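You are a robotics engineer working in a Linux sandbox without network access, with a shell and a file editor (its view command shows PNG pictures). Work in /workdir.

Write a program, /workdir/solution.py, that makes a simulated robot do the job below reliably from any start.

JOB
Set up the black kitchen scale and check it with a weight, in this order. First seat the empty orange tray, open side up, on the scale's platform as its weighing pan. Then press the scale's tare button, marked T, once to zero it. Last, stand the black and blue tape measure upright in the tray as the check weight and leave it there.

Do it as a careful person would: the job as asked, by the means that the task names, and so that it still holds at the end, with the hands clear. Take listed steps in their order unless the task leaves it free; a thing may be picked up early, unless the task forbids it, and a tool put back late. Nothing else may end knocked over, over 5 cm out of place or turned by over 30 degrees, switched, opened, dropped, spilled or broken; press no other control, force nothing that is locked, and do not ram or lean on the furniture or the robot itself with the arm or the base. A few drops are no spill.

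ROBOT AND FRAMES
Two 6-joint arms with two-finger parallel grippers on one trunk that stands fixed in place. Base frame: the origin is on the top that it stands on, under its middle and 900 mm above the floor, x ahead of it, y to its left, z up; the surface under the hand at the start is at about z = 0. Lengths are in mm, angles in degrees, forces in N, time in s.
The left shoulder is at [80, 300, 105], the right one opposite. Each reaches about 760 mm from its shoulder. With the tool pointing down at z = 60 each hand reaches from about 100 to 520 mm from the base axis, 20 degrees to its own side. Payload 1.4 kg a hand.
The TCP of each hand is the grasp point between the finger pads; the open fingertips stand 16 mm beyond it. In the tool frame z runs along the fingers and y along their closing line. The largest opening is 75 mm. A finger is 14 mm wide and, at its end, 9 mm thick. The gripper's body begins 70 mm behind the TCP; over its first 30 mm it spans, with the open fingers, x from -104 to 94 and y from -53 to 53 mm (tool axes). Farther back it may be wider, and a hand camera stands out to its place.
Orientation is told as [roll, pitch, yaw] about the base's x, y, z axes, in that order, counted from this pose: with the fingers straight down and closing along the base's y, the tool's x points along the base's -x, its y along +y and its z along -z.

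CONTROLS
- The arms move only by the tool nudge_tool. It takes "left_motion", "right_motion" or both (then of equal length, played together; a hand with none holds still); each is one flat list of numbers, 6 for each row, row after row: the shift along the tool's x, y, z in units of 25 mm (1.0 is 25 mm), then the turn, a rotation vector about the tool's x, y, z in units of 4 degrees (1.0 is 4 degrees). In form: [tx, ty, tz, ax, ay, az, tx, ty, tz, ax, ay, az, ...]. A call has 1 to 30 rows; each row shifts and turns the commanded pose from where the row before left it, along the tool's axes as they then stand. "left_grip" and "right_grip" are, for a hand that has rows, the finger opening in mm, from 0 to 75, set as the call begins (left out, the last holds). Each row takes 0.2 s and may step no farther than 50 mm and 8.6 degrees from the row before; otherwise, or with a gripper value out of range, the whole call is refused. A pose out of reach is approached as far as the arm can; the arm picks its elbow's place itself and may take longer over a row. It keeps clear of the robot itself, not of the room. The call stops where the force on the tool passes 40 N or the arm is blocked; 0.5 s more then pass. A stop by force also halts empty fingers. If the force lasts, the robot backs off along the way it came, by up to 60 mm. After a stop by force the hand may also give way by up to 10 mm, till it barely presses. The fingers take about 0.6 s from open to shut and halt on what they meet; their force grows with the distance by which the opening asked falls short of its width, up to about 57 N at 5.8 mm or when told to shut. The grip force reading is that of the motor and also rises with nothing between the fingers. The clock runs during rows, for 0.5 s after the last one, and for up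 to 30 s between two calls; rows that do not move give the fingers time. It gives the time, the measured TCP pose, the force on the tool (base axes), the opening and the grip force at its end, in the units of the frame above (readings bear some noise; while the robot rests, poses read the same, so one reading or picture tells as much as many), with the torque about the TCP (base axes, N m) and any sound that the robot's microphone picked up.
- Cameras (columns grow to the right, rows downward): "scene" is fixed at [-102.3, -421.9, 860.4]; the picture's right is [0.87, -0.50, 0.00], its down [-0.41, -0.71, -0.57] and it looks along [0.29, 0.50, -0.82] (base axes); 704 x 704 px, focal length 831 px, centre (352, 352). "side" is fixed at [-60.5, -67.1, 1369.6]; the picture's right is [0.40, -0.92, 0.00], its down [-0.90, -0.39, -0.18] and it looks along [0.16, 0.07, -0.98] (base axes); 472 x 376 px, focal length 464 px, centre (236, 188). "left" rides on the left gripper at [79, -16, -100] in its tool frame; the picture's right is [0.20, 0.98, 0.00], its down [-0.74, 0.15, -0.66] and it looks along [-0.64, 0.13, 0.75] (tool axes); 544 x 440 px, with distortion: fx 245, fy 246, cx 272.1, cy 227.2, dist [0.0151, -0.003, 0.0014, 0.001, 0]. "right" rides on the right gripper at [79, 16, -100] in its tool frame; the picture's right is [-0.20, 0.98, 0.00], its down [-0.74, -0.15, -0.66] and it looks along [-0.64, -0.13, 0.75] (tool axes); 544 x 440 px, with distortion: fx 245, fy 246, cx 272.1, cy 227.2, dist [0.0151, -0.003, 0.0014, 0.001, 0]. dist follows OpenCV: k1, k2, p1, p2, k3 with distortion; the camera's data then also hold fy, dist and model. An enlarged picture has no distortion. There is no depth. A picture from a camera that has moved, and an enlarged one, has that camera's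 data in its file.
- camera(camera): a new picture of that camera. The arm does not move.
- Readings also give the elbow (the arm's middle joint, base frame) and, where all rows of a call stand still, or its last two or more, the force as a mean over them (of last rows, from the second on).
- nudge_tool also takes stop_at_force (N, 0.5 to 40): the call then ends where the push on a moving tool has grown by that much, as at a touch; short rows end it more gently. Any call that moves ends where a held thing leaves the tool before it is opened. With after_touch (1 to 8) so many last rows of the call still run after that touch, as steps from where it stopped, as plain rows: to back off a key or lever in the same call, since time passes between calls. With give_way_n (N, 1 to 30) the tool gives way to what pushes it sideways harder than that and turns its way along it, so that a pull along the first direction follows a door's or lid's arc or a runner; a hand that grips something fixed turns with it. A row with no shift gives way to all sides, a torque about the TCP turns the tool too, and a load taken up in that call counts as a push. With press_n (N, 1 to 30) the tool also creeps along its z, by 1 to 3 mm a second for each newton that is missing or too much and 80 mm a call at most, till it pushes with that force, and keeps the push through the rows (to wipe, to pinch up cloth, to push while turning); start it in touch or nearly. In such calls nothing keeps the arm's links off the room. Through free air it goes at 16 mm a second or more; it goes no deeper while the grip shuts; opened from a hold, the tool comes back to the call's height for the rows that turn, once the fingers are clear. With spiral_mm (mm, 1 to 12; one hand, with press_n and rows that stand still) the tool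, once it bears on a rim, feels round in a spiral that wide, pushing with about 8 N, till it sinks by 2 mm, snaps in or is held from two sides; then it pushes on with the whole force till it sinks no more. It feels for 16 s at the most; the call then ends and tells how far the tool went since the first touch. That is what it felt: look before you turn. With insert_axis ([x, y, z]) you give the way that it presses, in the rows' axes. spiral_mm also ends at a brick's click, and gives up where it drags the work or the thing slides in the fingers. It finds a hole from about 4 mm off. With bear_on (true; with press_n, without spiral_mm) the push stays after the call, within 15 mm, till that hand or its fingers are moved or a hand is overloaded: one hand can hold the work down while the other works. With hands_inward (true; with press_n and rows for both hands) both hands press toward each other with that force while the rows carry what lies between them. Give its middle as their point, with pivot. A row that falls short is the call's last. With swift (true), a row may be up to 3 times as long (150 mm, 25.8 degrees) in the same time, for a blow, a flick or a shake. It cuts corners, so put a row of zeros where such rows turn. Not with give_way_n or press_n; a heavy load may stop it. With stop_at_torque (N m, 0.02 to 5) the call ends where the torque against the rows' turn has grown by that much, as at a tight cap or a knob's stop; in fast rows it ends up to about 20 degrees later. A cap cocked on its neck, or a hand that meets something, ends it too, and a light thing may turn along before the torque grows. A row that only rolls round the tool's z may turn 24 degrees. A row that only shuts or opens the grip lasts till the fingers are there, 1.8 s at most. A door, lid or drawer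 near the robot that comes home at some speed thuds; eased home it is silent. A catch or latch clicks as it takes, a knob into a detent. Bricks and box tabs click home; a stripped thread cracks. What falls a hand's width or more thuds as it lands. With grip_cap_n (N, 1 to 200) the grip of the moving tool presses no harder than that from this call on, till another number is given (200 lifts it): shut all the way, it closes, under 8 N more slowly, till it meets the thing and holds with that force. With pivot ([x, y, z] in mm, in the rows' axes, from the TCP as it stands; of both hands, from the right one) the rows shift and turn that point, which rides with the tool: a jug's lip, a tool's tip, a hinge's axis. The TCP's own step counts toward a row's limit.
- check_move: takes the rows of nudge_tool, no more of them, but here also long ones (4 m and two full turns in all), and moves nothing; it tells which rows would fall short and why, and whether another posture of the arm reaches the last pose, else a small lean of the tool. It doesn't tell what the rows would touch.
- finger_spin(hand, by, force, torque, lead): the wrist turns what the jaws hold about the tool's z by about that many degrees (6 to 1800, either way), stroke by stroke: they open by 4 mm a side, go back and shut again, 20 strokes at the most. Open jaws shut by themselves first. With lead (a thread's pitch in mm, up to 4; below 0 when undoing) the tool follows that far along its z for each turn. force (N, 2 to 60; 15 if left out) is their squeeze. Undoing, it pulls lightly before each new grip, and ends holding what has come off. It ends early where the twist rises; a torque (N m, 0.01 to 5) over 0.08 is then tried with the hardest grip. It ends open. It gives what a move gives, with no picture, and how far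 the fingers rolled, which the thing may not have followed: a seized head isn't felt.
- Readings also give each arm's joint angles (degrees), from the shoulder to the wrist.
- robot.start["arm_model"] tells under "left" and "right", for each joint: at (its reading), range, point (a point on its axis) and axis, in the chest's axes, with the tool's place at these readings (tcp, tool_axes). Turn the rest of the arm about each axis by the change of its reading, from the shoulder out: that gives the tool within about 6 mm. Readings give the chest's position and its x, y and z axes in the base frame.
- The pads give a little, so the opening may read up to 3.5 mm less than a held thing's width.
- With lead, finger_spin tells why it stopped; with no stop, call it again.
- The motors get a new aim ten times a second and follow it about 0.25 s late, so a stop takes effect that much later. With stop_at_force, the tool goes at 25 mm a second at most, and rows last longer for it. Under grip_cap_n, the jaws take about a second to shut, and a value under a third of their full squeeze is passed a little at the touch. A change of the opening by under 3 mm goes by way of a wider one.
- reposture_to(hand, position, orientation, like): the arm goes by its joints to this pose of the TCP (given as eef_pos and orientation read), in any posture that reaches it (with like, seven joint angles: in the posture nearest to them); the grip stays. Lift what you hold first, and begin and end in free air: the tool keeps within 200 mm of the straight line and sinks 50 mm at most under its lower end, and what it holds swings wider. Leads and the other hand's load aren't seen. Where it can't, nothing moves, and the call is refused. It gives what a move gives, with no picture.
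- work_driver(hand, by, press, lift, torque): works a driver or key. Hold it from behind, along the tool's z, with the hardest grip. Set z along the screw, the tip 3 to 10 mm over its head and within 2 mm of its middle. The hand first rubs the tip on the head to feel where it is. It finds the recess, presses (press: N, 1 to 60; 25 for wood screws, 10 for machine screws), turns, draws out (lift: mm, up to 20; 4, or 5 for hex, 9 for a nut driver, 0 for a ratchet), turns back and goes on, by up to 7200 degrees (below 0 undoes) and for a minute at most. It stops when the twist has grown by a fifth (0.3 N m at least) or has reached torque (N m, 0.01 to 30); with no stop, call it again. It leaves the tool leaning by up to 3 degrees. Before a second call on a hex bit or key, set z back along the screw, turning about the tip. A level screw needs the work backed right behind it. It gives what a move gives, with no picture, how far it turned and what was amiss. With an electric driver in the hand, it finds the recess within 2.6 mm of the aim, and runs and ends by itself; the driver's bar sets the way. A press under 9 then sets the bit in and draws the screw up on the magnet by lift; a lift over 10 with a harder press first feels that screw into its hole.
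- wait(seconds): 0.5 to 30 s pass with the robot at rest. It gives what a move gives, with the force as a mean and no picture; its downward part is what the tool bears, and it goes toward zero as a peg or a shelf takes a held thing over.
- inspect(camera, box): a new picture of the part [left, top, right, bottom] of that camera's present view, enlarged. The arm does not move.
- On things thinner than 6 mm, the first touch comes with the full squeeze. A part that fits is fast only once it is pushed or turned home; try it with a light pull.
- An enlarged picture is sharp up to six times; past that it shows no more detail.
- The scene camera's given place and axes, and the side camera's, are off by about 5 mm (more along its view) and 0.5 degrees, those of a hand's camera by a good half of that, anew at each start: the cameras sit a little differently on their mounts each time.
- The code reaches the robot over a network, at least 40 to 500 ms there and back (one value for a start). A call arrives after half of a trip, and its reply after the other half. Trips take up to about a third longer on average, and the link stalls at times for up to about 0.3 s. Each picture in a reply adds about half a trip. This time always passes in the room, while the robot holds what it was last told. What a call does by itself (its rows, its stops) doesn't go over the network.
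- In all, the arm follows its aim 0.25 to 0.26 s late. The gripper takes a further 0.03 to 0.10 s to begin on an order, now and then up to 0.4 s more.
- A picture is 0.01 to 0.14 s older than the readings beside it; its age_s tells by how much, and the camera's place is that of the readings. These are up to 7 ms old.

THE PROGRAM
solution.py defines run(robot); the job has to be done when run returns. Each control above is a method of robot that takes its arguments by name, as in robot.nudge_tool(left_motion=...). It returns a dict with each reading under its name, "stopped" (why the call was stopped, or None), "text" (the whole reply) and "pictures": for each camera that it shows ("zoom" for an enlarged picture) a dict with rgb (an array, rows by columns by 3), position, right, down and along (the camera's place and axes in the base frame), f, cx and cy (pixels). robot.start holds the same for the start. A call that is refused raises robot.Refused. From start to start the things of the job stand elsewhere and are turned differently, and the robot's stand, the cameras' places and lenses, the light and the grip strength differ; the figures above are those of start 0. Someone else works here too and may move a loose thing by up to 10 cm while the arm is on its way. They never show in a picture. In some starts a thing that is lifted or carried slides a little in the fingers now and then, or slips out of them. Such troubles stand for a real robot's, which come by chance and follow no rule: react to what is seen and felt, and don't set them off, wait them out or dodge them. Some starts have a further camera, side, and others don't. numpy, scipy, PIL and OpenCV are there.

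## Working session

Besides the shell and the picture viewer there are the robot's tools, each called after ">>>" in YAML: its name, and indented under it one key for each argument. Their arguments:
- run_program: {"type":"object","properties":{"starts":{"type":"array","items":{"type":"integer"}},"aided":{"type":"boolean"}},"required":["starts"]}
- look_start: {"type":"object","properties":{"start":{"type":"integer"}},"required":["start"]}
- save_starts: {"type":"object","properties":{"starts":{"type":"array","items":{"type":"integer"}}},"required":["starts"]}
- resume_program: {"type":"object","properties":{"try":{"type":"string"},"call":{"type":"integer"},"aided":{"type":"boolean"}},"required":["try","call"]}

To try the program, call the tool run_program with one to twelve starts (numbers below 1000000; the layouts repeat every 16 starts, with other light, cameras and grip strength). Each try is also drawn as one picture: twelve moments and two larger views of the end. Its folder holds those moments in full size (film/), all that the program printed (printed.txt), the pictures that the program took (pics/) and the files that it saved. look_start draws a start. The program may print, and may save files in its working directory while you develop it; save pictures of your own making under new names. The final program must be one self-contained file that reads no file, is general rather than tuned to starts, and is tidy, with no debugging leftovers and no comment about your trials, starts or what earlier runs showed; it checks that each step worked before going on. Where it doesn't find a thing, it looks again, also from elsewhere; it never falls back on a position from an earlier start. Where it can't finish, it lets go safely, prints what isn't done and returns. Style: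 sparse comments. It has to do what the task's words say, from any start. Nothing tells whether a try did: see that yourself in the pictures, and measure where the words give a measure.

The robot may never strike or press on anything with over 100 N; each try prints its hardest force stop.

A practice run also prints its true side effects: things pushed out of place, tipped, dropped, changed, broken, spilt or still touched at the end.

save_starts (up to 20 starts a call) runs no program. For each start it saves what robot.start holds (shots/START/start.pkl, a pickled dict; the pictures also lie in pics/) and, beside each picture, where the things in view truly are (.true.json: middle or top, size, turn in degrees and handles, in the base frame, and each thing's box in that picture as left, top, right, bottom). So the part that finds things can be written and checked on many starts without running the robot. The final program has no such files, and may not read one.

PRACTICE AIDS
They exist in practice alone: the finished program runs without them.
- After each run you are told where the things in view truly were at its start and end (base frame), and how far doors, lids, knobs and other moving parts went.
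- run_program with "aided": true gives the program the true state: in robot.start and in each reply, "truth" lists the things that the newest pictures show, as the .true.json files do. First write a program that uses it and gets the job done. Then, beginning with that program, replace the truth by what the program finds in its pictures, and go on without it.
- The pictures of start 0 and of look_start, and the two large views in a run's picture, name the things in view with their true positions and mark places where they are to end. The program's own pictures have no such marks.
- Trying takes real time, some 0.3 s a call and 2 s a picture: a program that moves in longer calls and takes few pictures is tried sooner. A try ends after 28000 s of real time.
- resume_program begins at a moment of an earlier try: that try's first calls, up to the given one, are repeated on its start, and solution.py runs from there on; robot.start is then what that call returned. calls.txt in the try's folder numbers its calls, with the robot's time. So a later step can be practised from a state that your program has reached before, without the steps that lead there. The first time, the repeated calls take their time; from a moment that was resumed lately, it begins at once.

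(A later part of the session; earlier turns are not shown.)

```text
truly, parts that move: kitchen scale tare button slides from 0 (shut) to 2 (open) mm: -0 at the start, -0 to -0 on the way, -0 at the end; dryer heat dial turns from 0 (shut) to 180 (open) degrees: 0 at the start, 0 to 0 on the way, 0 at the end; dryer start button slides from 0 (shut) to 2 (open) mm: -0 at the start, -0 to -0 on the way, -0 at the end; glass cleaner bottle trigger turns from 0 (shut) to 20 (open) degrees: -0 at the start, -0 to -0 on the way, -0 at the end; clip lever turns from 0 (shut) to 35 (open) degrees: -0 at the start, -0 to -0 on the way, -0 at the end; clip lever turns from 0 (shut) to 35 (open) degrees: -0 at the start, -0 to -0 on the way, -0 at the end; engraver power switch turns from -12 (shut) to 12 (open) degrees: -12 at the start, -12 to -12 on the way, -12 at the end; clip lever turns from 0 (shut) to 35 (open) degrees: -0 at the start, -0 to -0 on the way, -0 at the end
Done.

start 615: the program ran to its end; ended at 187 s after 72 calls; force stops 0; side effects: none; picture: runs/049_start615/film.png
truly, at the start (base frame, mm): printed tray middle [212.0, -369.0, 15.0], turned -177.0 degrees; kitchen scale pan top [498.0, -430.0, 18.0], turned -90.0 degrees; kitchen scale tare button middle [394.0, -485.0, 19.0], slid to -0.0 (shut 0.0, open 2.0); tape measure middle [-10.0, -550.0, 33.0], turned 166.0 degrees; engraver start button middle [238.0, 270.0, 53.0], slid to -0.0 (shut 0.0, open 2.0); printed bracket middle [220.0, -545.0, 20.0], turned -16.0 degrees; laser head middle [441.0, 265.0, 147.0], slid to -0.0 (shut 0.0, open 310.0); engraver power switch middle [237.0, 205.0, 52.0], turned to -12.0 degrees (shut -12.0, open 12.0); printed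 gear middle [220.0, -475.0, 4.0], turned -90.0 degrees; sanding block middle [240.0, -620.0, 15.0], turned -10.0 degrees; printed cube middle [210.0, -685.0, 10.0], turned 58.0 degrees; printed gear middle [295.0, -490.0, 4.0], turned -53.0 degrees; printed bracket middle [325.0, -565.0, 20.0], turned 21.0 degrees; engraver gantry middle [452.0, 436.0, 117.0], slid to -0.0 (shut -80.0, open 110.0); printed cube middle [270.0, -685.0, 10.0], turned 95.0 degrees; engraver mains cord middle [322.0, 111.0, 21.0]
truly, at the end (base frame, mm): printed tray middle [497.0, -428.0, 33.0], turned 90.0 degrees; kitchen scale pan top [498.0, -430.0, 18.0], turned -90.0 degrees; kitchen scale tare button middle [394.0, -485.0, 19.0], slid to -0.0 (shut 0.0, open 2.0); tape measure middle [497.0, -427.0, 55.0], turned 15.0 degrees; printed gear middle [220.0, -475.0, 4.0], turned -90.0 degrees; printed bracket middle [220.0, -545.0, 20.0], turned -16.0 degrees; printed gear middle [295.0, -490.0, 4.0], turned -53.0 degrees; glue stick cap middle [230.0, -270.0, 79.0], turned -90.0 degrees; sanding block middle [240.0, -620.0, 15.0], turned -10.0 degrees; engraver start button middle [238.0, 270.0, 53.0], slid to -0.0 (shut 0.0, open 2.0); printed bracket middle [325.0, -565.0, 20.0], turned 21.0 degrees; glue stick middle [230.0, -270.0, 39.0], turned -90.0 degrees; engraver gantry middle [452.0, 436.0, 117.0], slid to -0.0 (shut -80.0, open 110.0); printed cube middle [210.0, -685.0, 10.0], turned 58.0 degrees; printed cube middle [270.0, -685.0, 10.0], turned 95.0 degrees; engraver power switch middle [237.0, 205.0, 52.0], turned to -12.0 degrees (shut -12.0, open 12.0)
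truly, parts that move: kitchen scale tare button slides from 0 (shut) to 2 (open) mm: -0 at the start, -0 to -0 on the way, -0 at the end; engraver start button slides from 0 (shut) to 2 (open) mm: -0 at the start, -0 to -0 on the way, -0 at the end; laser head slides from 0 (shut) to 310 (open) mm: -0 at the start, -0 to -0 on the way, -0 at the end; engraver power switch turns from -12 (shut) to 12 (open) degrees: -12 at the start, -12 to -12 on the way, -12 at the end; engraver gantry slides from -80 (shut) to 110 (open) mm: -0 at the start, -0 to -0 on the way, -0 at the end; dryer heat dial turns from 0 (shut) to 180 (open) degrees: 0 at the start, 0 to 0 on the way, 0 at the end; clip lever turns from 0 (shut) to 35 (open) degrees: -0 at the start, -0 to -0 on the way, -0 at the end; bottom left small parts cabinet drawer slides from 0 (shut) to 125 (open) mm: 0 at the start, 0 to 0 on the way, 0 at the end
Done.

start 616: the program ran to its end; ended at 189 s after 75 calls; force stops 0; side effects: none; picture: runs/049_start616/film.png
truly, at the start (base frame, mm): printed tray middle [240.0, 109.0, 15.0], turned 0.0 degrees; kitchen scale pan top [498.0, 70.0, 18.0], turned -90.0 degrees; kitchen scale tare button middle [394.0, 15.0, 19.0], slid to -0.0 (shut 0.0, open 2.0); tape measure middle [106.0, -31.0, 33.0], turned -161.0 degrees; dryer heat dial middle [432.0, 300.0, 57.0], turned to 0.0 degrees (shut 0.0, open 180.0); failed print middle [370.0, 303.0, 9.0], turned -90.0 degrees; printed knob middle [350.0, -175.0, 13.0], turned 132.0 degrees; printed block middle [450.0, -250.0, 18.0], turned -90.0 degrees; printed cup middle [450.0, -150.0, 38.0], turned -90.0 degrees; dryer start button middle [435.0, 430.0, 53.0], slid to -0.0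 (shut 0.0, open 2.0); scorched coaster middle [350.0, 215.0, 3.0], turned -82.0 degrees; printed cube middle [270.0, -185.0, 10.0], turned 95.0 degrees; glass cleaner bottle middle [480.0, -370.0, 112.0], turned 110.0 degrees; lid middle [460.0, -50.0, 94.0], turned -90.0 degrees; glue stick cap middle [230.0, 230.0, 79.0], turned -90.0 degrees; sponge middle [510.0, 198.0, 16.0]
truly, at the end (base frame, mm): printed tray middle [501.0, 73.0, 33.0], turned -90.0 degrees; kitchen scale pan top [498.0, 70.0, 18.0], turned -90.0 degrees; kitchen scale tare button middle [394.0, 15.0, 19.0], slid to -0.0 (shut 0.0, open 2.0); tape measure middle [503.0, 73.0, 55.0], turned 14.0 degrees; pair of laser goggles middle [299.0, 414.0, 25.0], turned -86.0 degrees; plywood coaster middle [225.0, 530.0, 3.0], turned -87.0 degrees; clip lever middle [201.0, 287.0, 10.0], turned to -0.0 degrees (shut 0.0, open 35.0); engraver mains cord middle [322.0, 611.0, 21.0]; binder clip middle [201.0, 284.0, 5.0], turned 10.0 degrees; glue stick cap middle [230.0, 230.0, 79.0], turned -90.0 degrees; cleaning cloth middle [298.0, -322.0, 1.0]; clip lever middle [387.0, 499.0, 10.0], turned to -0.0 degrees (shut 0.0, open 35.0); binder clip middle [384.0, 497.0, 5.0], turned -60.0 degrees; glue stick middle [230.0, 230.0, 39.0], turned -90.0 degrees; dryer start button middle [435.0, 430.0, 53.0], slid to -0.0 (shut 0.0, open 2.0); glass cleaner bottle trigger middle [490.0, -399.0, 180.0], turned to -0.0 degrees (shut 0.0, open 20.0)
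truly, parts that move: kitchen scale tare button slides from 0 (shut) to 2 (open) mm: -0 at the start, -0 to -0 on the way, -0 at the end; dryer heat dial turns from 0 (shut) to 180 (open) degrees: 0 at the start, 0 to 0 on the way, 0 at the end; dryer start button slides from 0 (shut) to 2 (open) mm: -0 at the start, -0 to -0 on the way, -0 at the end; glass cleaner bottle trigger turns from 0 (shut) to 20 (open) degrees: -0 at the start, -0 to -0 on the way, -0 at the end; clip lever turns from 0 (shut) to 35 (open) degrees: -0 at the start, -0 to -0 on the way, -0 at the end; clip lever turns from 0 (shut) to 35 (open) degrees: -0 at the start, -0 to -0 on the way, -0 at the end; clip lever turns from 0 (shut) to 35 (open) degrees: -0 at the start, -0 to -0 on the way, -0 at the end; dryer lid turns from 0 (shut) to 100 (open) degrees: -0 at the start, -0 to -0 on the way, -0 at the end
Done.

start 617: the program ran to its end; ended at 272 s after 105 calls; force stops 0; side effects: none; picture: runs/049_start617/film.png
truly, at the start (base frame, mm): printed tray middle [240.0, 59.0, 15.0], turned 0.0 degrees; kitchen scale pan top [498.0, 20.0, 18.0], turned -90.0 degrees; kitchen scale tare button middle [394.0, -35.0, 19.0], slid to -0.0 (shut 0.0, open 2.0); tape measure middle [113.0, 44.0, 33.0], turned 2.0 degrees; dryer heat dial middle [432.0, 250.0, 57.0], turned to 0.0 degrees (shut 0.0, open 180.0); dryer start button middle [435.0, 380.0, 53.0], slid to -0.0 (shut 0.0, open 2.0); printed block middle [450.0, -300.0, 18.0], turned -90.0 degrees; failed print middle [370.0, 253.0, 9.0], turned -90.0 degrees; printed knob middle [350.0, -225.0, 13.0], turned 132.0 degrees; glass cleaner bottle middle [480.0, -420.0, 112.0], turned 110.0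 degrees; printed cup middle [450.0, -200.0, 38.0], turned -90.0 degrees; cleaning cloth middle [298.0, -372.0, 1.0]; spool dryer middle [559.0, 310.0, 46.0], turned -90.0 degrees; glass cleaner bottle trigger middle [490.0, -449.0, 180.0], turned to -0.0 degrees (shut 0.0, open 20.0); printed cube middle [270.0, -235.0, 10.0], turned 95.0 degrees; pair of laser goggles middle [299.0, 364.0, 25.0], turned -86.0 degrees
truly, at the end (base frame, mm): printed tray middle [498.0, 20.0, 33.0], turned -90.0 degrees; kitchen scale pan top [498.0, 20.0, 18.0], turned -90.0 degrees; kitchen scale tare button middle [394.0, -35.0, 19.0], slid to -0.0 (shut 0.0, open 2.0); tape measure middle [501.0, 23.0, 55.0], turned -15.0 degrees; plywood coaster middle [225.0, 480.0, 3.0], turned -87.0 degrees; pair of laser goggles middle [299.0, 364.0, 25.0], turned -86.0 degrees; engraver mains cord middle [322.0, 561.0, 21.0]; cleaning cloth middle [298.0, -372.0, 1.0]; clip lever middle [387.0, 449.0, 10.0], turned to -0.0 degrees (shut 0.0, open 35.0); binder clip middle [384.0, 447.0, 5.0], turned -60.0 degrees; clip lever middle [201.0, 237.0, 10.0], turned to -0.0 degrees (shut 0.0, open 35.0); binder clip middle [201.0, 234.0, 5.0], turned 10.0 degrees; dryer start button middle [435.0, 380.0, 53.0], slid to -0.0 (shut 0.0, open 2.0); printed cube middle [210.0, -235.0, 10.0], turned 58.0 degrees; glue stick cap middle [230.0, 180.0, 79.0], turned -90.0 degrees; printed cube middle [270.0, -235.0, 10.0], turned 95.0 degrees
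truly, parts that move: kitchen scale tare button slides from 0 (shut) to 2 (open) mm: -0 at the start, -0 to -0 on the way, -0 at the end; dryer heat dial turns from 0 (shut) to 180 (open) degrees: 0 at the start, 0 to 0 on the way, 0 at the end; dryer start button slides from 0 (shut) to 2 (open) mm: -0 at the start, -0 to -0 on the way, -0 at the end; glass cleaner bottle trigger turns from 0 (shut) to 20 (open) degrees: -0 at the start, -0 to -0 on the way, -0 at the end; clip lever turns from 0 (shut) to 35 (open) degrees: -0 at the start, -0 to -0 on the way, -0 at the end; clip lever turns from 0 (shut) to 35 (open) degrees: -0 at the start, -0 to -0 on the way, -0 at the end; dryer lid turns from 0 (shut) to 100 (open) degrees: -0 at the start, -0 to -0 on the way, -0 at the end; clip lever turns from 0 (shut) to 35 (open) degrees: -0 at the start, -0 to -0 on the way, -0 at the end
Done.

start 618: the program ran to its end; ended at 218 s after 75 calls; force stops 0; side effects: none; picture: runs/049_start618/film.png
truly, at the start (base frame, mm): printed tray middle [240.0, 109.0, 15.0], turned 0.0 degrees; kitchen scale pan top [498.0, 70.0, 18.0], turned -90.0 degrees; kitchen scale tare button middle [394.0, 15.0, 19.0], slid to -0.0 (shut 0.0, open 2.0); tape measure middle [82.0, -119.0, 33.0], turned 27.0 degrees; dryer heat dial middle [432.0, 300.0, 57.0], turned to 0.0 degrees (shut 0.0, open 180.0); failed print middle [370.0, 303.0, 9.0], turned -90.0 degrees; printed knob middle [350.0, -175.0, 13.0], turned 132.0 degrees; printed block middle [450.0, -250.0, 18.0], turned -90.0 degrees; printed cup middle [450.0, -150.0, 38.0], turned -90.0 degrees; scorched coaster middle [350.0, 215.0, 3.0], turned -82.0 degrees; dryer start button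 middle [435.0, 430.0, 53.0], slid to -0.0 (shut 0.0, open 2.0); glass cleaner bottle middle [480.0, -370.0, 112.0], turned 110.0 degrees; printed cube middle [270.0, -185.0, 10.0], turned 95.0 degrees; sponge middle [510.0, 198.0, 16.0]; spool dryer middle [559.0, 360.0, 46.0], turned -90.0 degrees; glue stick cap middle [230.0, 230.0, 79.0], turned -90.0 degrees
truly, at the end (base frame, mm): printed tray middle [506.0, 66.0, 33.0], turned -91.0 degrees; kitchen scale pan top [498.0, 70.0, 18.0], turned -90.0 degrees; kitchen scale tare button middle [394.0, 15.0, 19.0], slid to -0.0 (shut 0.0, open 2.0); tape measure middle [508.0, 66.0, 55.0], turned 164.0 degrees; pair of laser goggles middle [299.0, 414.0, 25.0], turned -86.0 degrees; plywood coaster middle [225.0, 530.0, 3.0], turned -87.0 degrees; clip lever middle [201.0, 287.0, 10.0], turned to -0.0 degrees (shut 0.0, open 35.0); glue stick cap middle [230.0, 230.0, 79.0], turned -90.0 degrees; binder clip middle [201.0, 284.0, 5.0], turned 10.0 degrees; cleaning cloth middle [298.0, -322.0, 1.0]; clip lever middle [387.0, 499.0, 10.0], turned to -0.0 degrees (shut 0.0, open 35.0); binder clip middle [384.0, 497.0, 5.0], turned -60.0 degrees; glue stick middle [230.0, 230.0, 39.0], turned -90.0 degrees; dryer start button middle [435.0, 430.0, 53.0], slid to -0.0 (shut 0.0, open 2.0); failed print middle [370.0, 303.0, 9.0], turned -90.0 degrees; glass cleaner bottle trigger middle [490.0, -399.0, 180.0], turned to -0.0 degrees (shut 0.0, open 20.0)
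truly, parts that move: kitchen scale tare button slides from 0 (shut) to 2 (open) mm: -0 at the start, -0 to -0 on the way, -0 at the end; dryer heat dial turns from 0 (shut) to 180 (open) degrees: 0 at the start, 0 to 0 on the way, 0 at the end; dryer start button slides from 0 (shut) to 2 (open) mm: -0 at the start, -0 to -0 on the way, -0 at the end; glass cleaner bottle trigger turns from 0 (shut) to 20 (open) degrees: -0 at the start, -0 to -0 on the way, -0 at the end; clip lever turns from 0 (shut) to 35 (open) degrees: -0 at the start, -0 to -0 on the way, -0 at the end; clip lever turns from 0 (shut) to 35 (open) degrees: -0 at the start, -0 to -0 on the way, -0 at the end; clip lever turns from 0 (shut) to 35 (open) degrees: -0 at the start, -0 to -0 on the way, -0 at the end; dryer lid turns from 0 (shut) to 100 (open) degrees: -0 at the start, -0 to -0 on the way, -0 at the end
Done.

start 619: the program ran to its end; ended at 260 s after 88 calls; force stops 0; side effects: none; picture: runs/049_start619/film.png
truly, at the start (base frame, mm): printed tray middle [240.0, 159.0, 15.0], turned 0.0 degrees; kitchen scale pan top [498.0, 120.0, 18.0], turned -90.0 degrees; kitchen scale tare button middle [394.0, 65.0, 19.0], slid to -0.0 (shut 0.0, open 2.0); tape measure middle [83.0, -7.0, 33.0], turned -84.0 degrees; dryer heat dial middle [432.0, 350.0, 57.0], turned to 0.0 degrees (shut 0.0, open 180.0); failed print middle [370.0, 353.0, 9.0], turned -90.0 degrees; scorched coaster middle [350.0, 265.0, 3.0], turned -82.0 degrees; cleaning cloth middle [298.0, -272.0, 1.0]; sponge middle [510.0, 248.0, 16.0]; glue stick cap middle [230.0, 280.0, 79.0], turned -90.0 degrees; glass cleaner bottle middle [480.0, -320.0, 112.0], turned 110.0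 degrees; glue stick middle [230.0, 280.0, 39.0], turned -90.0 degrees; dryer start button middle [435.0, 480.0, 53.0], slid to -0.0 (shut 0.0, open 2.0); spool dryer middle [559.0, 410.0, 46.0], turned -90.0 degrees; printed cube middle [270.0, -135.0, 10.0], turned 95.0 degrees; printed block middle [450.0, -200.0, 18.0], turned -90.0 degrees
truly, at the end (base frame, mm): printed tray middle [508.0, 113.0, 33.0], turned -91.0 degrees; kitchen scale pan top [498.0, 120.0, 18.0], turned -90.0 degrees; kitchen scale tare button middle [394.0, 65.0, 19.0], slid to -0.0 (shut 0.0, open 2.0); tape measure middle [513.0, 115.0, 55.0], turned 0.0 degrees; pair of laser goggles middle [299.0, 464.0, 25.0], turned -86.0 degrees; glue stick cap middle [230.0, 280.0, 79.0], turned -90.0 degrees; clip lever middle [201.0, 337.0, 10.0], turned to -0.0 degrees (shut 0.0, open 35.0); binder clip middle [201.0, 334.0, 5.0], turned 10.0 degrees; plywood coaster middle [225.0, 580.0, 3.0], turned -87.0 degrees; glue stick middle [230.0, 280.0, 39.0], turned -90.0 degrees; failed print middle [370.0, 353.0, 9.0], turned -90.0 degrees; dryer start button middle [435.0, 480.0, 53.0], slid to -0.0 (shut 0.0, open 2.0); clip lever middle [387.0, 549.0, 10.0], turned to -0.0 degrees (shut 0.0, open 35.0); binder clip middle [384.0, 547.0, 5.0], turned -60.0 degrees; dryer heat dial middle [432.0, 350.0, 57.0], turned to 0.0 degrees (shut 0.0, open 180.0); engraver mains cord middle [322.0, 661.0, 21.0]
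truly, parts that move: kitchen scale tare button slides from 0 (shut) to 2 (open) mm: -0 at the start, -0 to -0 on the way, -0 at the end; dryer heat dial turns from 0 (shut) to 180 (open) degrees: 0 at the start, 0 to 0 on the way, 0 at the end; dryer start button slides from 0 (shut) to 2 (open) mm: -0 at the start, -0 to -0 on the way, -0 at the end; clip lever turns from 0 (shut) to 35 (open) degrees: -0 at the start, -0 to -0 on the way, -0 at the end; clip lever turns from 0 (shut) to 35 (open) degrees: -0 at the start, -0 to -0 on the way, -0 at the end; clip lever turns from 0 (shut) to 35 (open) degrees: -0 at the start, -0 to -0 on the way, -0 at the end; dryer lid turns from 0 (shut) to 100 (open) degrees: -0 at the start, -0 to -0 on the way, -0 at the end; middle left small parts cabinet drawer slides from 0 (shut) to 125 (open) mm: 0 at the start, 0 to 0 on the way, 0 at the end
Done.
```

```bash
cd /workdir; ls runs/049_start608; ls runs/049_start608/pics | head -60; cat runs/049_start608/calls.txt | head -80 | cut -c1-150; for s in $(seq 608 619); do echo $s; cat runs/049_start$s/printed.txt; done
```

```text
calls.txt
film
film.png
pics
printed.txt
solution.py
000_left.json
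000_left.png
000_right.json
000_right.png
000_scene.json
000_scene.png
000_side.json
000_side.png
004_scene.json
004_scene.png
005_zoom.json
005_zoom.png
006_zoom.json
006_zoom.png
007_zoom.json
007_zoom.png
009_zoom.json
009_zoom.png
010_zoom.json
010_zoom.png
015_left.json
015_left.png
018_left.json
018_left.png
020_left.json
020_left.png
025_left.json
025_left.png
030_left.json
030_left.png
042_left.json
042_left.png
045_left.json
045_left.png
047_left.json
047_left.png
054_left.json
054_left.png
055_zoom.json
055_zoom.png
059_left.json
059_left.png
063_left.json
063_left.png
075_left.json
075_left.png
085_left.json
085_left.png
089_scene.json
089_scene.png
090_zoom.json
090_zoom.png
091_zoom.json
091_zoom.png
1 3.7 s nudge_tool
2 7.3 s nudge_tool
3 7.5 s camera
4 8.5 s inspect
5 9.1 s inspect
6 13.1 s inspect
7 15.2 s inspect
8 30.4 s inspect
9 36.2 s nudge_tool
10 38.4 s nudge_tool
11 38.6 s camera
12 46.6 s nudge_tool
13 46.8 s camera
14 49.3 s nudge_tool
15 49.5 s camera
16 52.9 s nudge_tool
17 54.6 s nudge_tool
18 56.4 s nudge_tool
19 56.6 s camera
20 61.0 s nudge_tool
21 63.0 s nudge_tool
22 65.0 s nudge_tool
23 65.3 s camera
24 68.2 s nudge_tool
25 69.8 s nudge_tool
26 71.3 s nudge_tool
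27 72.9 s nudge_tool
28 74.7 s nudge_tool
29 76.5 s nudge_tool
30 80.1 s nudge_tool
31 82.1 s nudge_tool
32 82.3 s camera
33 88.1 s nudge_tool
34 88.4 s camera
35 90.9 s nudge_tool
36 91.2 s camera
37 93.5 s nudge_tool
38 97.3 s nudge_tool
39 99.1 s nudge_tool
40 101.6 s nudge_tool
41 101.9 s camera
42 103.6 s inspect
43 117.1 s nudge_tool
44 119.8 s nudge_tool
45 120.0 s camera
46 122.7 s nudge_tool
47 123.7 s nudge_tool
48 123.9 s camera
49 126.3 s nudge_tool
50 127.3 s nudge_tool
51 130.0 s nudge_tool
52 132.0 s nudge_tool
53 133.9 s nudge_tool
54 139.6 s nudge_tool
55 141.8 s nudge_tool
56 144.0 s nudge_tool
57 146.1 s nudge_tool
58 146.3 s camera
59 149.1 s nudge_tool
60 150.7 s nudge_tool
61 152.2 s nudge_tool
62 153.8 s nudge_tool
63 155.5 s nudge_tool
64 157.3 s nudge_tool
65 162.1 s nudge_tool
66 162.3 s camera
67 167.6 s nudge_tool
68 169.8 s nudge_tool
69 170.1 s camera
70 171.2 s inspect
71 185.0 s inspect
608
Done.
609
Done.
610
Done.
611
Done.
612
Done.
613
Done.
614
Done.
615
Done.
616
Done.
617
Done.
618
Done.
619
Done.
```

```bash
cd /workdir; sed -n 1150,1572p solution.py
```

```text
def ease(arm, room, T, gap, backs=(90, 70, 50)):
    """Clearance at a working pose and on the way back from it along the fingers, and the pose at the end of that way."""
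    q = arm.solve(T, 4)
    for back in backs if q is not None else ():
        hover = T @ shift(z=-back)
        up = arm.solve(hover, 4)
        if up is not None:
            return min(ROOMY, room.clearance(q, gap, True), room.clearance(up, gap, True)) - 0.1 * (backs[0] - back), hover
    return -math.inf, None


def carry_path(arm, model, hold, start, end, spare=0.0):
    """A low way with enough room for a held thing, if possible over neither the tare button nor small things."""
    room, load = Room(arm, arm.cell.poses, model), moved(inv(hold), outline(model))
    a, b = place(start @ hold), place(end @ hold)
    across = np.cross(b - a, (0, 0, 1)) / max(math.dist(a[:2], b[:2]), 1)
    button = place(arm.cell.poses[SCALE] @ BUTTON)[:2] if SCALE in arm.cell.poses else np.full(2, math.inf)
    rise = 25 if abs(lean(end) - lean(start)) > 25 else 0
    best = min(room.clearance(arm.joints, 30, load=load) - 3, 0) if arm.held else 0.0, None
    for aside, up in itertools.product((0, 40, -40, 80, -80, 105, -105, 130, -130, 190, -190), (0, 25, 55)):
        if abs(aside) > 80 and best[0] > 14:
            break
        bend = aside * across + (0, 0, up)
        path = arm.glide(start @ hold, end @ hold, 22, (a + 0.25 * (b - a) + bend, a + 0.75 * (b - a) + bend), spare)
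        if path:
            margin = min(ROOMY, *(room.clearance(q, 30, load=load) for q in path[:-1] or path))
            trail = np.array([carry(forward(arm.side, q) @ inv(hold), model.middle) * (1, 1, 0) for q in path])
            wide = min(math.dist(spot[:2], button) for spot in trail)
            beneath = arm.cell.crowding(Piece(spot[None], 28.0) for spot in trail) if model is TAPE else 0
            strain = 1 + 0.2 * max(5 - min(map(arm.slack, path)), 0) + 0.006 * max(60 - wide, 0) + 0.004 * beneath
            best = max(best, ((margin - 0.08 * abs(up - rise) - 0.03 * abs(aside)) / strain, path), key=lambda b: b[0])
    return best[1]


def placings(arm, room, model, hold, options, angles):
    """The seats that the hand reaches with this hold, each with its clearance."""
    options = [tipped(model, seat, hold.pose, angle) if angle else seat for seat in options for angle in angles]
    rated = [(ease(arm, room, goal(arm.cell, seat) @ hold.pose, hold.gap, (60, 50))[0], seat) for seat in options]
    return [(put, seat) for put, seat in rated if put > 0]


def room_to_pick(arm, room, pose, hold):
    return min(ease(arm, room, pose @ T, hold.gap)[0] for T in (hold.pose, hold.entry))


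def hazard(arm, pose, hold):
    """What speaks against a hold: like ones that have failed, and small things near a tape measure that has fallen over."""
    failed = sum(40 / (1 + (math.hypot(*apart(T, pose @ hold.pose)) / 20) ** 2) for by, T in arm.cell.failed_grips if by is arm)
    hand = finger_pieces(hold.gap) + palm_pieces(arm.side, hold.gap) + camera_pieces(arm.side)
    return failed + (max(arm.cell.crowding(moved(pose @ T, hand)) for T in (hold.pose, hold.entry)) if lean(pose) > 45 else 0)


def merit(pick, put):
    return min(pick, put) + 0.3 * (pick + put) + 10 * math.log(min(pick, put, 10) / 10)


def plans(cell, model, pose, options, angles):
    """Plans from the best down; the seats of a hold are rated only once it could be the best."""
    rooms, queue = {arm: Room(arm, cell.poses, model) for arm in cell.arms}, []
    for arm, hold in itertools.product(cell.arms, holds(model, pose)):
        pick = room_to_pick(arm, rooms[arm], pose, hold)
        if pick > 0:
            queue.append(Plan(merit(pick, ROOMY) - hold.cost - hazard(arm, pose, hold), pick, arm, hold, None))
    while queue:
        queue.sort(key=lambda plan: plan.score)
        plan = queue.pop()
        if plan.seat:
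            yield plan
        else:
            queue += [plan._replace(score=plan.score - merit(plan.room, ROOMY) + merit(plan.room, put) - seat.cost, seat=seat)
                      for put, seat in placings(plan.arm, rooms[plan.arm], model, plan.hold, options, angles)]


def laid_out(cell):
    """Ways to lay a tape measure that has fallen over on the tray's old place, such that it can be stood up from there."""
    def prospect(pose):
        return next((plan.score for plan in plans(cell, TAPE, pose, seats(TAPE), tips(pose))), -math.inf)
    pose = cell.poses[TAPE]
    if lean(pose) < 45 or TRAY not in cell.vacated:
        return []
    spot = shift(*place(cell.vacated[TRAY]))
    options = [spot @ turn('z', yaw) @ nearest_stance(TAPE, pose) for yaw in range(0, 360, 30)]
    scores = [prospect(option) for option in options]
    if math.dist(carry(pose, TAPE.middle)[:2], place(spot)[:2]) < 30 and prospect(pose) > max(scores) - 18:
        return []
    return [Seat(None, option, 2 * (max(scores) - score)) for option, score in zip(options, scores) if score > max(scores) - 12]


def choose(cell, model, options):
    """The best arm, hold and seat; a thing is set down tipped only if nothing else can be done."""
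    start = lifted(model, cell.poses[model])
    for angles in (0,), tips(start):
        for plan in itertools.islice(plans(cell, model, cell.poses[model], options, angles), 30):
            if carry_path(plan.arm, model, plan.hold.pose, start, lifted(model, goal(cell, plan.seat)), 6):
                return plan
    cell.spreads[model] = UNKNOWN
    raise Setback(f'no way found to move the {model.name}')


def choose_seat(arm, gap, options):
    """The best seat for what the hand holds, as it holds it, and the way there."""
    cell, model = arm.cell, arm.held
    rated = placings(arm, Room(arm, cell.poses, model), model, Hold(arm.hold, arm.hold, gap, 0), options, (0, *tips(arm.origin)))
    for _, seat in sorted(rated, key=lambda r: r[1].cost - r[0] + 0.1 * apart(arm.load, goal(cell, r[1]))[1])[:8]:
        if carry_path(arm, model, arm.hold, arm.load, lifted(model, goal(cell, seat))):
            return seat
    raise Setback(f'no place found to put the {model.name} down')


def best_station(stations, gap):
    """The best station that its arm finds a way to, or None; of stations that are much alike only one is tried."""
    tried = []
    for station in sorted((s for s in stations if s.score > 0), key=lambda s: -s.score):
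        if len(tried) < 8 and not any(s.arm is station.arm and np.abs(s.joints - station.joints).max() < 25 for s in tried):
            if station.arm.route(station.joints, gap):
                return station
            tried.append(station)
    return None


def viewpoint(cell, model, aslant=0, face=None):
    """A station for a clear look at a thing or at one face of it; the scale is seen from its front, turned by aslant."""
    middle, stations = shift(*carry(cell.poses[model], model.middle)), []
    for arm in cell.arms:
        room, effort = Room(arm, cell.poses), 0.02 * math.dist(place(arm.pose), place(middle))
        for yaw, tilt in itertools.product(range(-180, 180, 15), range(0, 40, 5)):
            q = arm.solve(middle @ pointing(yaw, tilt) @ shift(0.25 * model.radius, 0, -130), 4)
            if q is not None:
                awry = abs((yaw - aslant - heading(cell.poses[model]) + 180) % 360 - 180) if model is SCALE else abs(q[5])
                if face:
                    awry = 600 * max(0.7 - abs(aspect(face, cell.poses[model], place(forward(arm.side, q) @ shift(79, 0, -100)))), 0)
                stations.append(Station(min(room.clearance(q, OPEN), 40) + 20 - 0.3 * tilt - 0.2 * awry - effort, arm, q, None))
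    station = best_station(stations, OPEN)
    if station is None:
        raise Setback(f'no hand can get a view of the {model.name}')
    return station


def press_station(cell):
    """A station over the tare button, with the tool's pose in the scale's frame when the shut fingertips touch it."""
    stations = []
    for arm in cell.arms:
        room, effort = Room(arm, cell.poses, SCALE), 0.02 * math.dist(place(arm.pose), place(cell.poses[SCALE]))
        for yaw, tilt in itertools.product(range(-180, 180, 15), range(0, 30, 5)):
            touch = BUTTON @ pointing(yaw, tilt) @ shift(-min(tilt, 5), 0, -FINGERTIP)
            q = arm.solve(cell.poses[SCALE] @ touch @ shift(z=-50))
            if q is not None:
                score = ease(arm, room, cell.poses[SCALE] @ touch, 0, (70, 50))[0] + 10 - 0.3 * tilt - 0.12 * abs(yaw) - effort
                stations.append(Station(score, arm, q, touch))
    station = best_station(stations, 0)
    if station is None:
        raise Setback('no hand can get at the tare button')
    return station


# ---------------------------------------------------------------- the job

MOST_STEPS, MOST_REPEATS = 32, 9


def approach(cell, model, options):
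    """Bring a hand close over a thing, planning anew whenever it turns out to lie elsewhere."""
    for _ in range(5):
        plan, planned = choose(cell, model, options), cell.poses[model]
        arm, hold = plan.arm, plan.hold
        near = hold.entry @ shift(z=-(42 if model is TRAY else 50 if hold.entry is hold.pose and not on_side(planned) else 35))
        cell.failed_grips.append((arm, planned @ hold.pose))
        arm.travel(arm.solve(ease(arm, Room(arm, cell.poses, model), planned @ hold.entry, hold.gap)[1]), hold.gap)
        for close in (False, True):
            cell.look(arm, model)
            off, angle = apart(planned, cell.poses[model])
            room = room_to_pick(arm, Room(arm, cell.poses, model), cell.poses[model], hold)
            if off > 25 or angle > 10 or room < min(plan.room - 2, 3):
                cell.failed_grips.pop()
                if close:
                    arm.withdraw()
                break
            arm.settle(cell.poses[model] @ near)
        else:
            return plan
    raise Setback(f'the {model.name} does not stay in place')


def pick(cell, model, options):
    plan = approach(cell, model, options)
    arm, hold = plan.arm, plan.hold
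    if hold.entry is not hold.pose:
        arm.go(cell.poses[model] @ hold.entry, 6, stop_at_force=16)
        cell.look(arm, model)
        arm.settle(cell.poses[model] @ hold.entry, 1.0)
    pose, cell.spreads[model] = cell.poses[model], UNKNOWN
    arm.go(pose @ hold.pose, 6, stop_at_force=16)
    if apart(arm.pose, pose @ hold.pose)[0] > 8:
        raise Setback(f'the fingers did not get round the {model.name}')
    arm.grip(0)
    if arm.gap < LEAST_GAP[model]:
        raise Setback(f'the fingers missed the {model.name}')
    cell.failed_grips.pop()
    del cell.poses[model]
    if lean(pose) < 3 and place(pose)[2] < 3:
        cell.vacated[model] = pose
    arm.held, arm.hold, arm.origin = model, inv(pose) @ arm.pose, pose
    arm.go(lifted(model, pose) @ arm.hold, 12)
    return plan


def check_hold(arm, view):
    """Measure how the tray sits in the fingers, where it may have slid or swung about their closing line."""
    def poses(x):
        return arm.pose @ shift(*x[:3]) @ twist(x[3:]) @ inv(arm.hold), view.pose
    starts = [(along, 0, out, 0, angle, 0) for along in (0, -15, 15) for out in (0, 10) for angle in (0, -15, 15)]
    found = max((fit(view, TRAY, poses, np.diag([12.0, 3, 8, 3, 15, 2]) ** 2, start) for start in starts),
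                key=lambda f: strength(f) - 2 * f.surprise)
    if convincing(TRAY, found, True):
        arm.hold = inv(found.pose) @ arm.pose


def put(cell, arm, gap, options, seat=None):
    """Carry the held thing to a seat, set it down there and let go."""
    model, arrived = arm.held, False
    for _ in range(5):
        view = arm.view() if model is TRAY or arrived and seat.base else None
        if model is TRAY:
            check_hold(arm, view)
        if arrived and seat.base and not cell.track(arm, view, seat.base):
            cell.spreads[seat.base] = UNKNOWN
            cell.failed_grips.append((arm, arm.origin @ arm.hold))
            raise Setback(f'the {seat.base.name} is not where it was')
        if seat is None or not placings(arm, Room(arm, cell.poses, model), model, Hold(arm.hold, arm.hold, gap, 0), [seat], (0,)):
            seat, arrived = choose_seat(arm, gap, options), False
        above = lifted(model, goal(cell, seat))
        if arrived and max(apart(arm.load, above)) < 25:
            break
        # The wrist sags anew as it tilts, so such a way is corrected more often.
        arm.follow(carry_path(arm, model, arm.hold, arm.load, above), chunk=7 if abs(lean(above) - lean(arm.load)) < 25 else 2)
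        arrived = True
    else:
        raise Setback(f'the {model.name} does not stay in the fingers')
    end = goal(cell, seat) @ arm.hold
    arm.go(shift(z=16) @ end, 10)
    arm.lower(end if model is TRAY else shift(z=-7) @ end)
    release(cell, arm, gap)


def release(cell, arm, gap):
    model = arm.held
    cell.poses[model], cell.spreads[model], arm.held = cell.levelled(model, arm.load), UNKNOWN, None
    arm.grip(gap)
    arm.withdraw()


def move(cell, model, options):
    """Take a thing to one of these seats or, failing that, to a place where it can be gripped anew."""
    cell.dropped.discard(model)
    plan = pick(cell, model, options + stopovers(cell, model))
    put(cell, plan.arm, plan.hold.gap, options + stopovers(cell, model), plan.seat)
    cell.askew.discard(model)


def examine(cell, *models, **how):
    """Go and look at things from close by."""
    _, arm, joints, _ = viewpoint(cell, models[0], **how)
    if np.abs(joints - arm.joints).max() > 6 or arm.gap < OPEN - 10:
        arm.travel(joints, OPEN)
    return arm, cell.look(arm, *models)


def on_scale(cell):
    return [model for model in (SCALE, TRAY, TAPE) if model in cell.poses and cell.covers(SCALE, place(cell.poses[model]))]


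def press(cell):
    _, arm, joints, touch = press_station(cell)
    arm.travel(joints, 0)
    for _ in range(4):
        cell.look(arm, SCALE, TRAY)
        if not tray_seated(cell, 13):
            cell.spreads[TRAY] = UNKNOWN
            raise Setback('the tray no longer sits on the platform')
        above = shift(z=14) @ cell.poses[SCALE] @ touch
        if apart(arm.pose, above)[0] < 8:
            break
        arm.go(above)
    else:
        raise Setback('the fingers do not come over the tare button')
    arm.settle(above)
    cell.pressed = True
    arm.nudge([arm.upward(-2.5)] * 11 + [arm.upward(10)] * 3, stop_at_force=8, after_touch=3)
    cell.clicked = 'click' in cell.readings['text']
    arm.withdraw()


def tare(cell):
    """Press the button, and again only if the display shows that the press did not take."""
    if not cell.pressed:
        press(cell)
    shown = []
    for aslant in (0, 30, -30):
        arm, view = examine(cell, *on_scale(cell), aslant=aslant)
        box = view.box(carry(cell.poses[SCALE], DISPLAY.mean(0)), 50)
        shown.append(box and read_display(arm.view(box, view.tone), cell.poses[SCALE]))
        if shown[-1] == 1 or shown[-1] and not cell.clicked:
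            break
    cell.tared = cell.pressed = 1 in shown or cell.clicked and not any(shown)
    if not cell.tared:
        raise Setback('the scale does not show zero')


def tray_seated(cell, slack=9):
    """Whether the tray sits on the platform; once the scale is zeroed, a somewhat larger offset is left alone."""
    if TRAY not in cell.poses or SCALE not in cell.poses:
        return False
    pose, slack = inv(cell.poses[SCALE] @ PLATFORM) @ cell.poses[TRAY], 15 if cell.pressed else slack
    return math.hypot(*place(pose)) < slack and lean(pose) < 4 and abs((heading(pose) + 45) % 90 - 45) < slack


def tape_standing(cell):
    if TAPE not in cell.poses or TRAY not in cell.poses:
        return False
    pose = inv(cell.poses[TRAY]) @ cell.poses[TAPE]
    x, y, _ = np.abs(carry(pose, outline(TAPE)[0].points)).max(0)
    return lean(pose) < 10 and x < TRAY.solid.length / 2 + 3 and y < TRAY.solid.width / 2 + 3


def undone(cell):
    steps = (('the tray is not seated on the platform', tray_seated(cell)), ('the scale is not zeroed', cell.tared),
             ('the tape measure does not stand in the tray', tape_standing(cell)),
             ('the tape measure has not been seen upright since it fell', not cell.tumbled))
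    return [text for text, done in steps if not done]


def free_hands(cell):
    """After a setback, put down what is still held and back the fingers off."""
    for arm in cell.arms:
        if arm.held and arm.gap >= LEAST_GAP[arm.held]:
            put(cell, arm, arm.gap + 25, stopovers(cell, arm.held) + [Seat(None, arm.origin, 50)])
        elif arm.held:
            cell.dropped.add(arm.held)
            cell.askew |= cell.dropped & {TRAY}
            cell.tumbled |= arm.held is TAPE
            release(cell, arm, OPEN)
        elif place(arm.pose)[2] < 90:
            arm.grip(max(arm.gap, 32))
            with suppress(Setback):
                arm.withdraw()


def look_back(cell):
    """With the arms out of the way, tell whether the fixed cameras show the work as it was left."""
    for arm in cell.arms:
        arm.park()
    left, cell.looked_back = dict(cell.poses), True
    if cell.survey((TRAY, TAPE)) or any(apart(left[model], cell.poses[model])[0] > 22 for model in (TRAY, TAPE)):
        cell.spreads[TRAY] = cell.spreads[TAPE] = UNKNOWN
        return False
    cell.poses = left
    return True


def advance(cell):
    """Check what is in doubt and take the next step; tells whether the job is done."""
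    cell.find(SCALE, TRAY, *[TAPE] * cell.tared)
    if any(cell.spreads[model] is not CLOSE for model in on_scale(cell)):
        examine(cell, *on_scale(cell))
    for model in (TRAY, TAPE):
        if model in cell.poses and cell.spreads[model] is UNKNOWN:
            examine(cell, model)
    if not tray_seated(cell) or TRAY in cell.dropped:
        if TAPE in cell.poses and cell.covers(TRAY, place(cell.poses[TAPE])):
            move(cell, TAPE, laid_out(cell))
        else:
            # The zero is read again afterwards, unless the tape measure weighs on the scale.
            cell.tared = cell.tared and TAPE in on_scale(cell)
            move(cell, TRAY, seats(TRAY))
    elif not cell.tared:
        tare(cell)
    elif not tape_standing(cell) or TAPE in cell.dropped:
        move(cell, TAPE, seats(TAPE) + laid_out(cell))
    elif cell.tumbled:
        cell.check_stance(*examine(cell, TAPE, face=TAPE_FACE))
    else:
        return cell.looked_back or look_back(cell)
    return False


def finish(cell):
    """Leave nothing in the fingers, and the arms out of the way."""
    for arm in cell.arms:
        with suppress(Setback):
            if arm.held:
                arm.lower(shift(z=-lowest(arm.held, arm.load)) @ arm.pose)
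        with suppress(Setback):
            if arm.held:
                release(cell, arm, arm.gap + 25)
    for arm in cell.arms:
        with suppress(Setback):
            arm.park()


def run(robot):
    cell = Cell(robot)
    with suppress(Setback):
        for arm in cell.arms:
            arm.follow(arm.swing([arm.joints, arm.tucked(arm.joints[0]), arm.parking]), chunk=25)
        cell.survey((JAR, GLUE_STICK, SCALE, TRAY, TAPE))
    upset, setbacks = False, Counter()
    for _ in range(MOST_STEPS):
        try:
            if upset:
                free_hands(cell)
                upset = False
            if advance(cell):
                break
        except Setback as setback:
            print(f'Setback: {setback}.')
            upset = True
            setbacks[str(setback)] += 1
            if max(setbacks.values()) == MOST_REPEATS:
                break
    finish(cell)
    print('Not done: ' + '; '.join(undone(cell)) + '.' if undone(cell) else 'Done.')
```

```bash
cd /workdir/dev; cat > display.py <<'EOF'
import sys, glob, os, cv2, numpy as np
pre = sys.argv[1]
tiles = []
for d in sorted(glob.glob(f'../runs/{pre}*')):
    pics = sorted(glob.glob(d + '/pics/*.png'))
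    names = [os.path.basename(p)[4:-4] for p in pics]
    hand = [i for i, n in enumerate(names) if n in ('left', 'right') and not os.path.basename(pics[i]).startswith('000')]
    zs = [i + 1 for i in hand if i + 1 < len(names) and names[i + 1] == 'zoom']
    a = cv2.resize(cv2.imread(pics[zs[-1]]), (220, 220)) if zs else np.zeros((220, 220, 3), np.uint8)
    b = cv2.resize(cv2.imread(pics[hand[-1]]), (408, 330))
    t = np.zeros((330, 630, 3), np.uint8)
    t[:220, :220] = a
    t[:, 222:] = b
    cv2.putText(t, d.split('start')[-1] + f' z{len(zs)}', (5, 290), 0, 1.0, (255, 255, 255), 2)
    tiles.append(t)
while len(tiles) % 3:
    tiles.append(np.zeros_like(tiles[0]))
cv2.imwrite('tmp/display.png', np.vstack([np.hstack(tiles[i:i + 3]) for i in range(0, len(tiles), 3)]))
EOF
python3 display.py 049_
```

```text
(no output)
```

View /workdir/dev/tmp/display.png

```text
The path /workdir/dev/tmp/display.png does not exist. Please provide a valid path.
```

```bash
cd /workdir/dev; ls -la tmp/display.png; pwd; ls -ld tmp
```

```text
/workdir/devls: cannot access 'tmp/display.png': No such file or directory
ls: cannot access 'tmp': No such file or directory
```

```bash
cd /workdir/dev; ls -d ../tmp; sed -i "s#'tmp/display.png'#'../tmp/display.png'#" display.py; python3 display.py 049_; ls -la ../tmp/display.png
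```

```text
../tmp
-rw-r--r-- 1 agent agent 3197285 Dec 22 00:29 ../tmp/display.png
```

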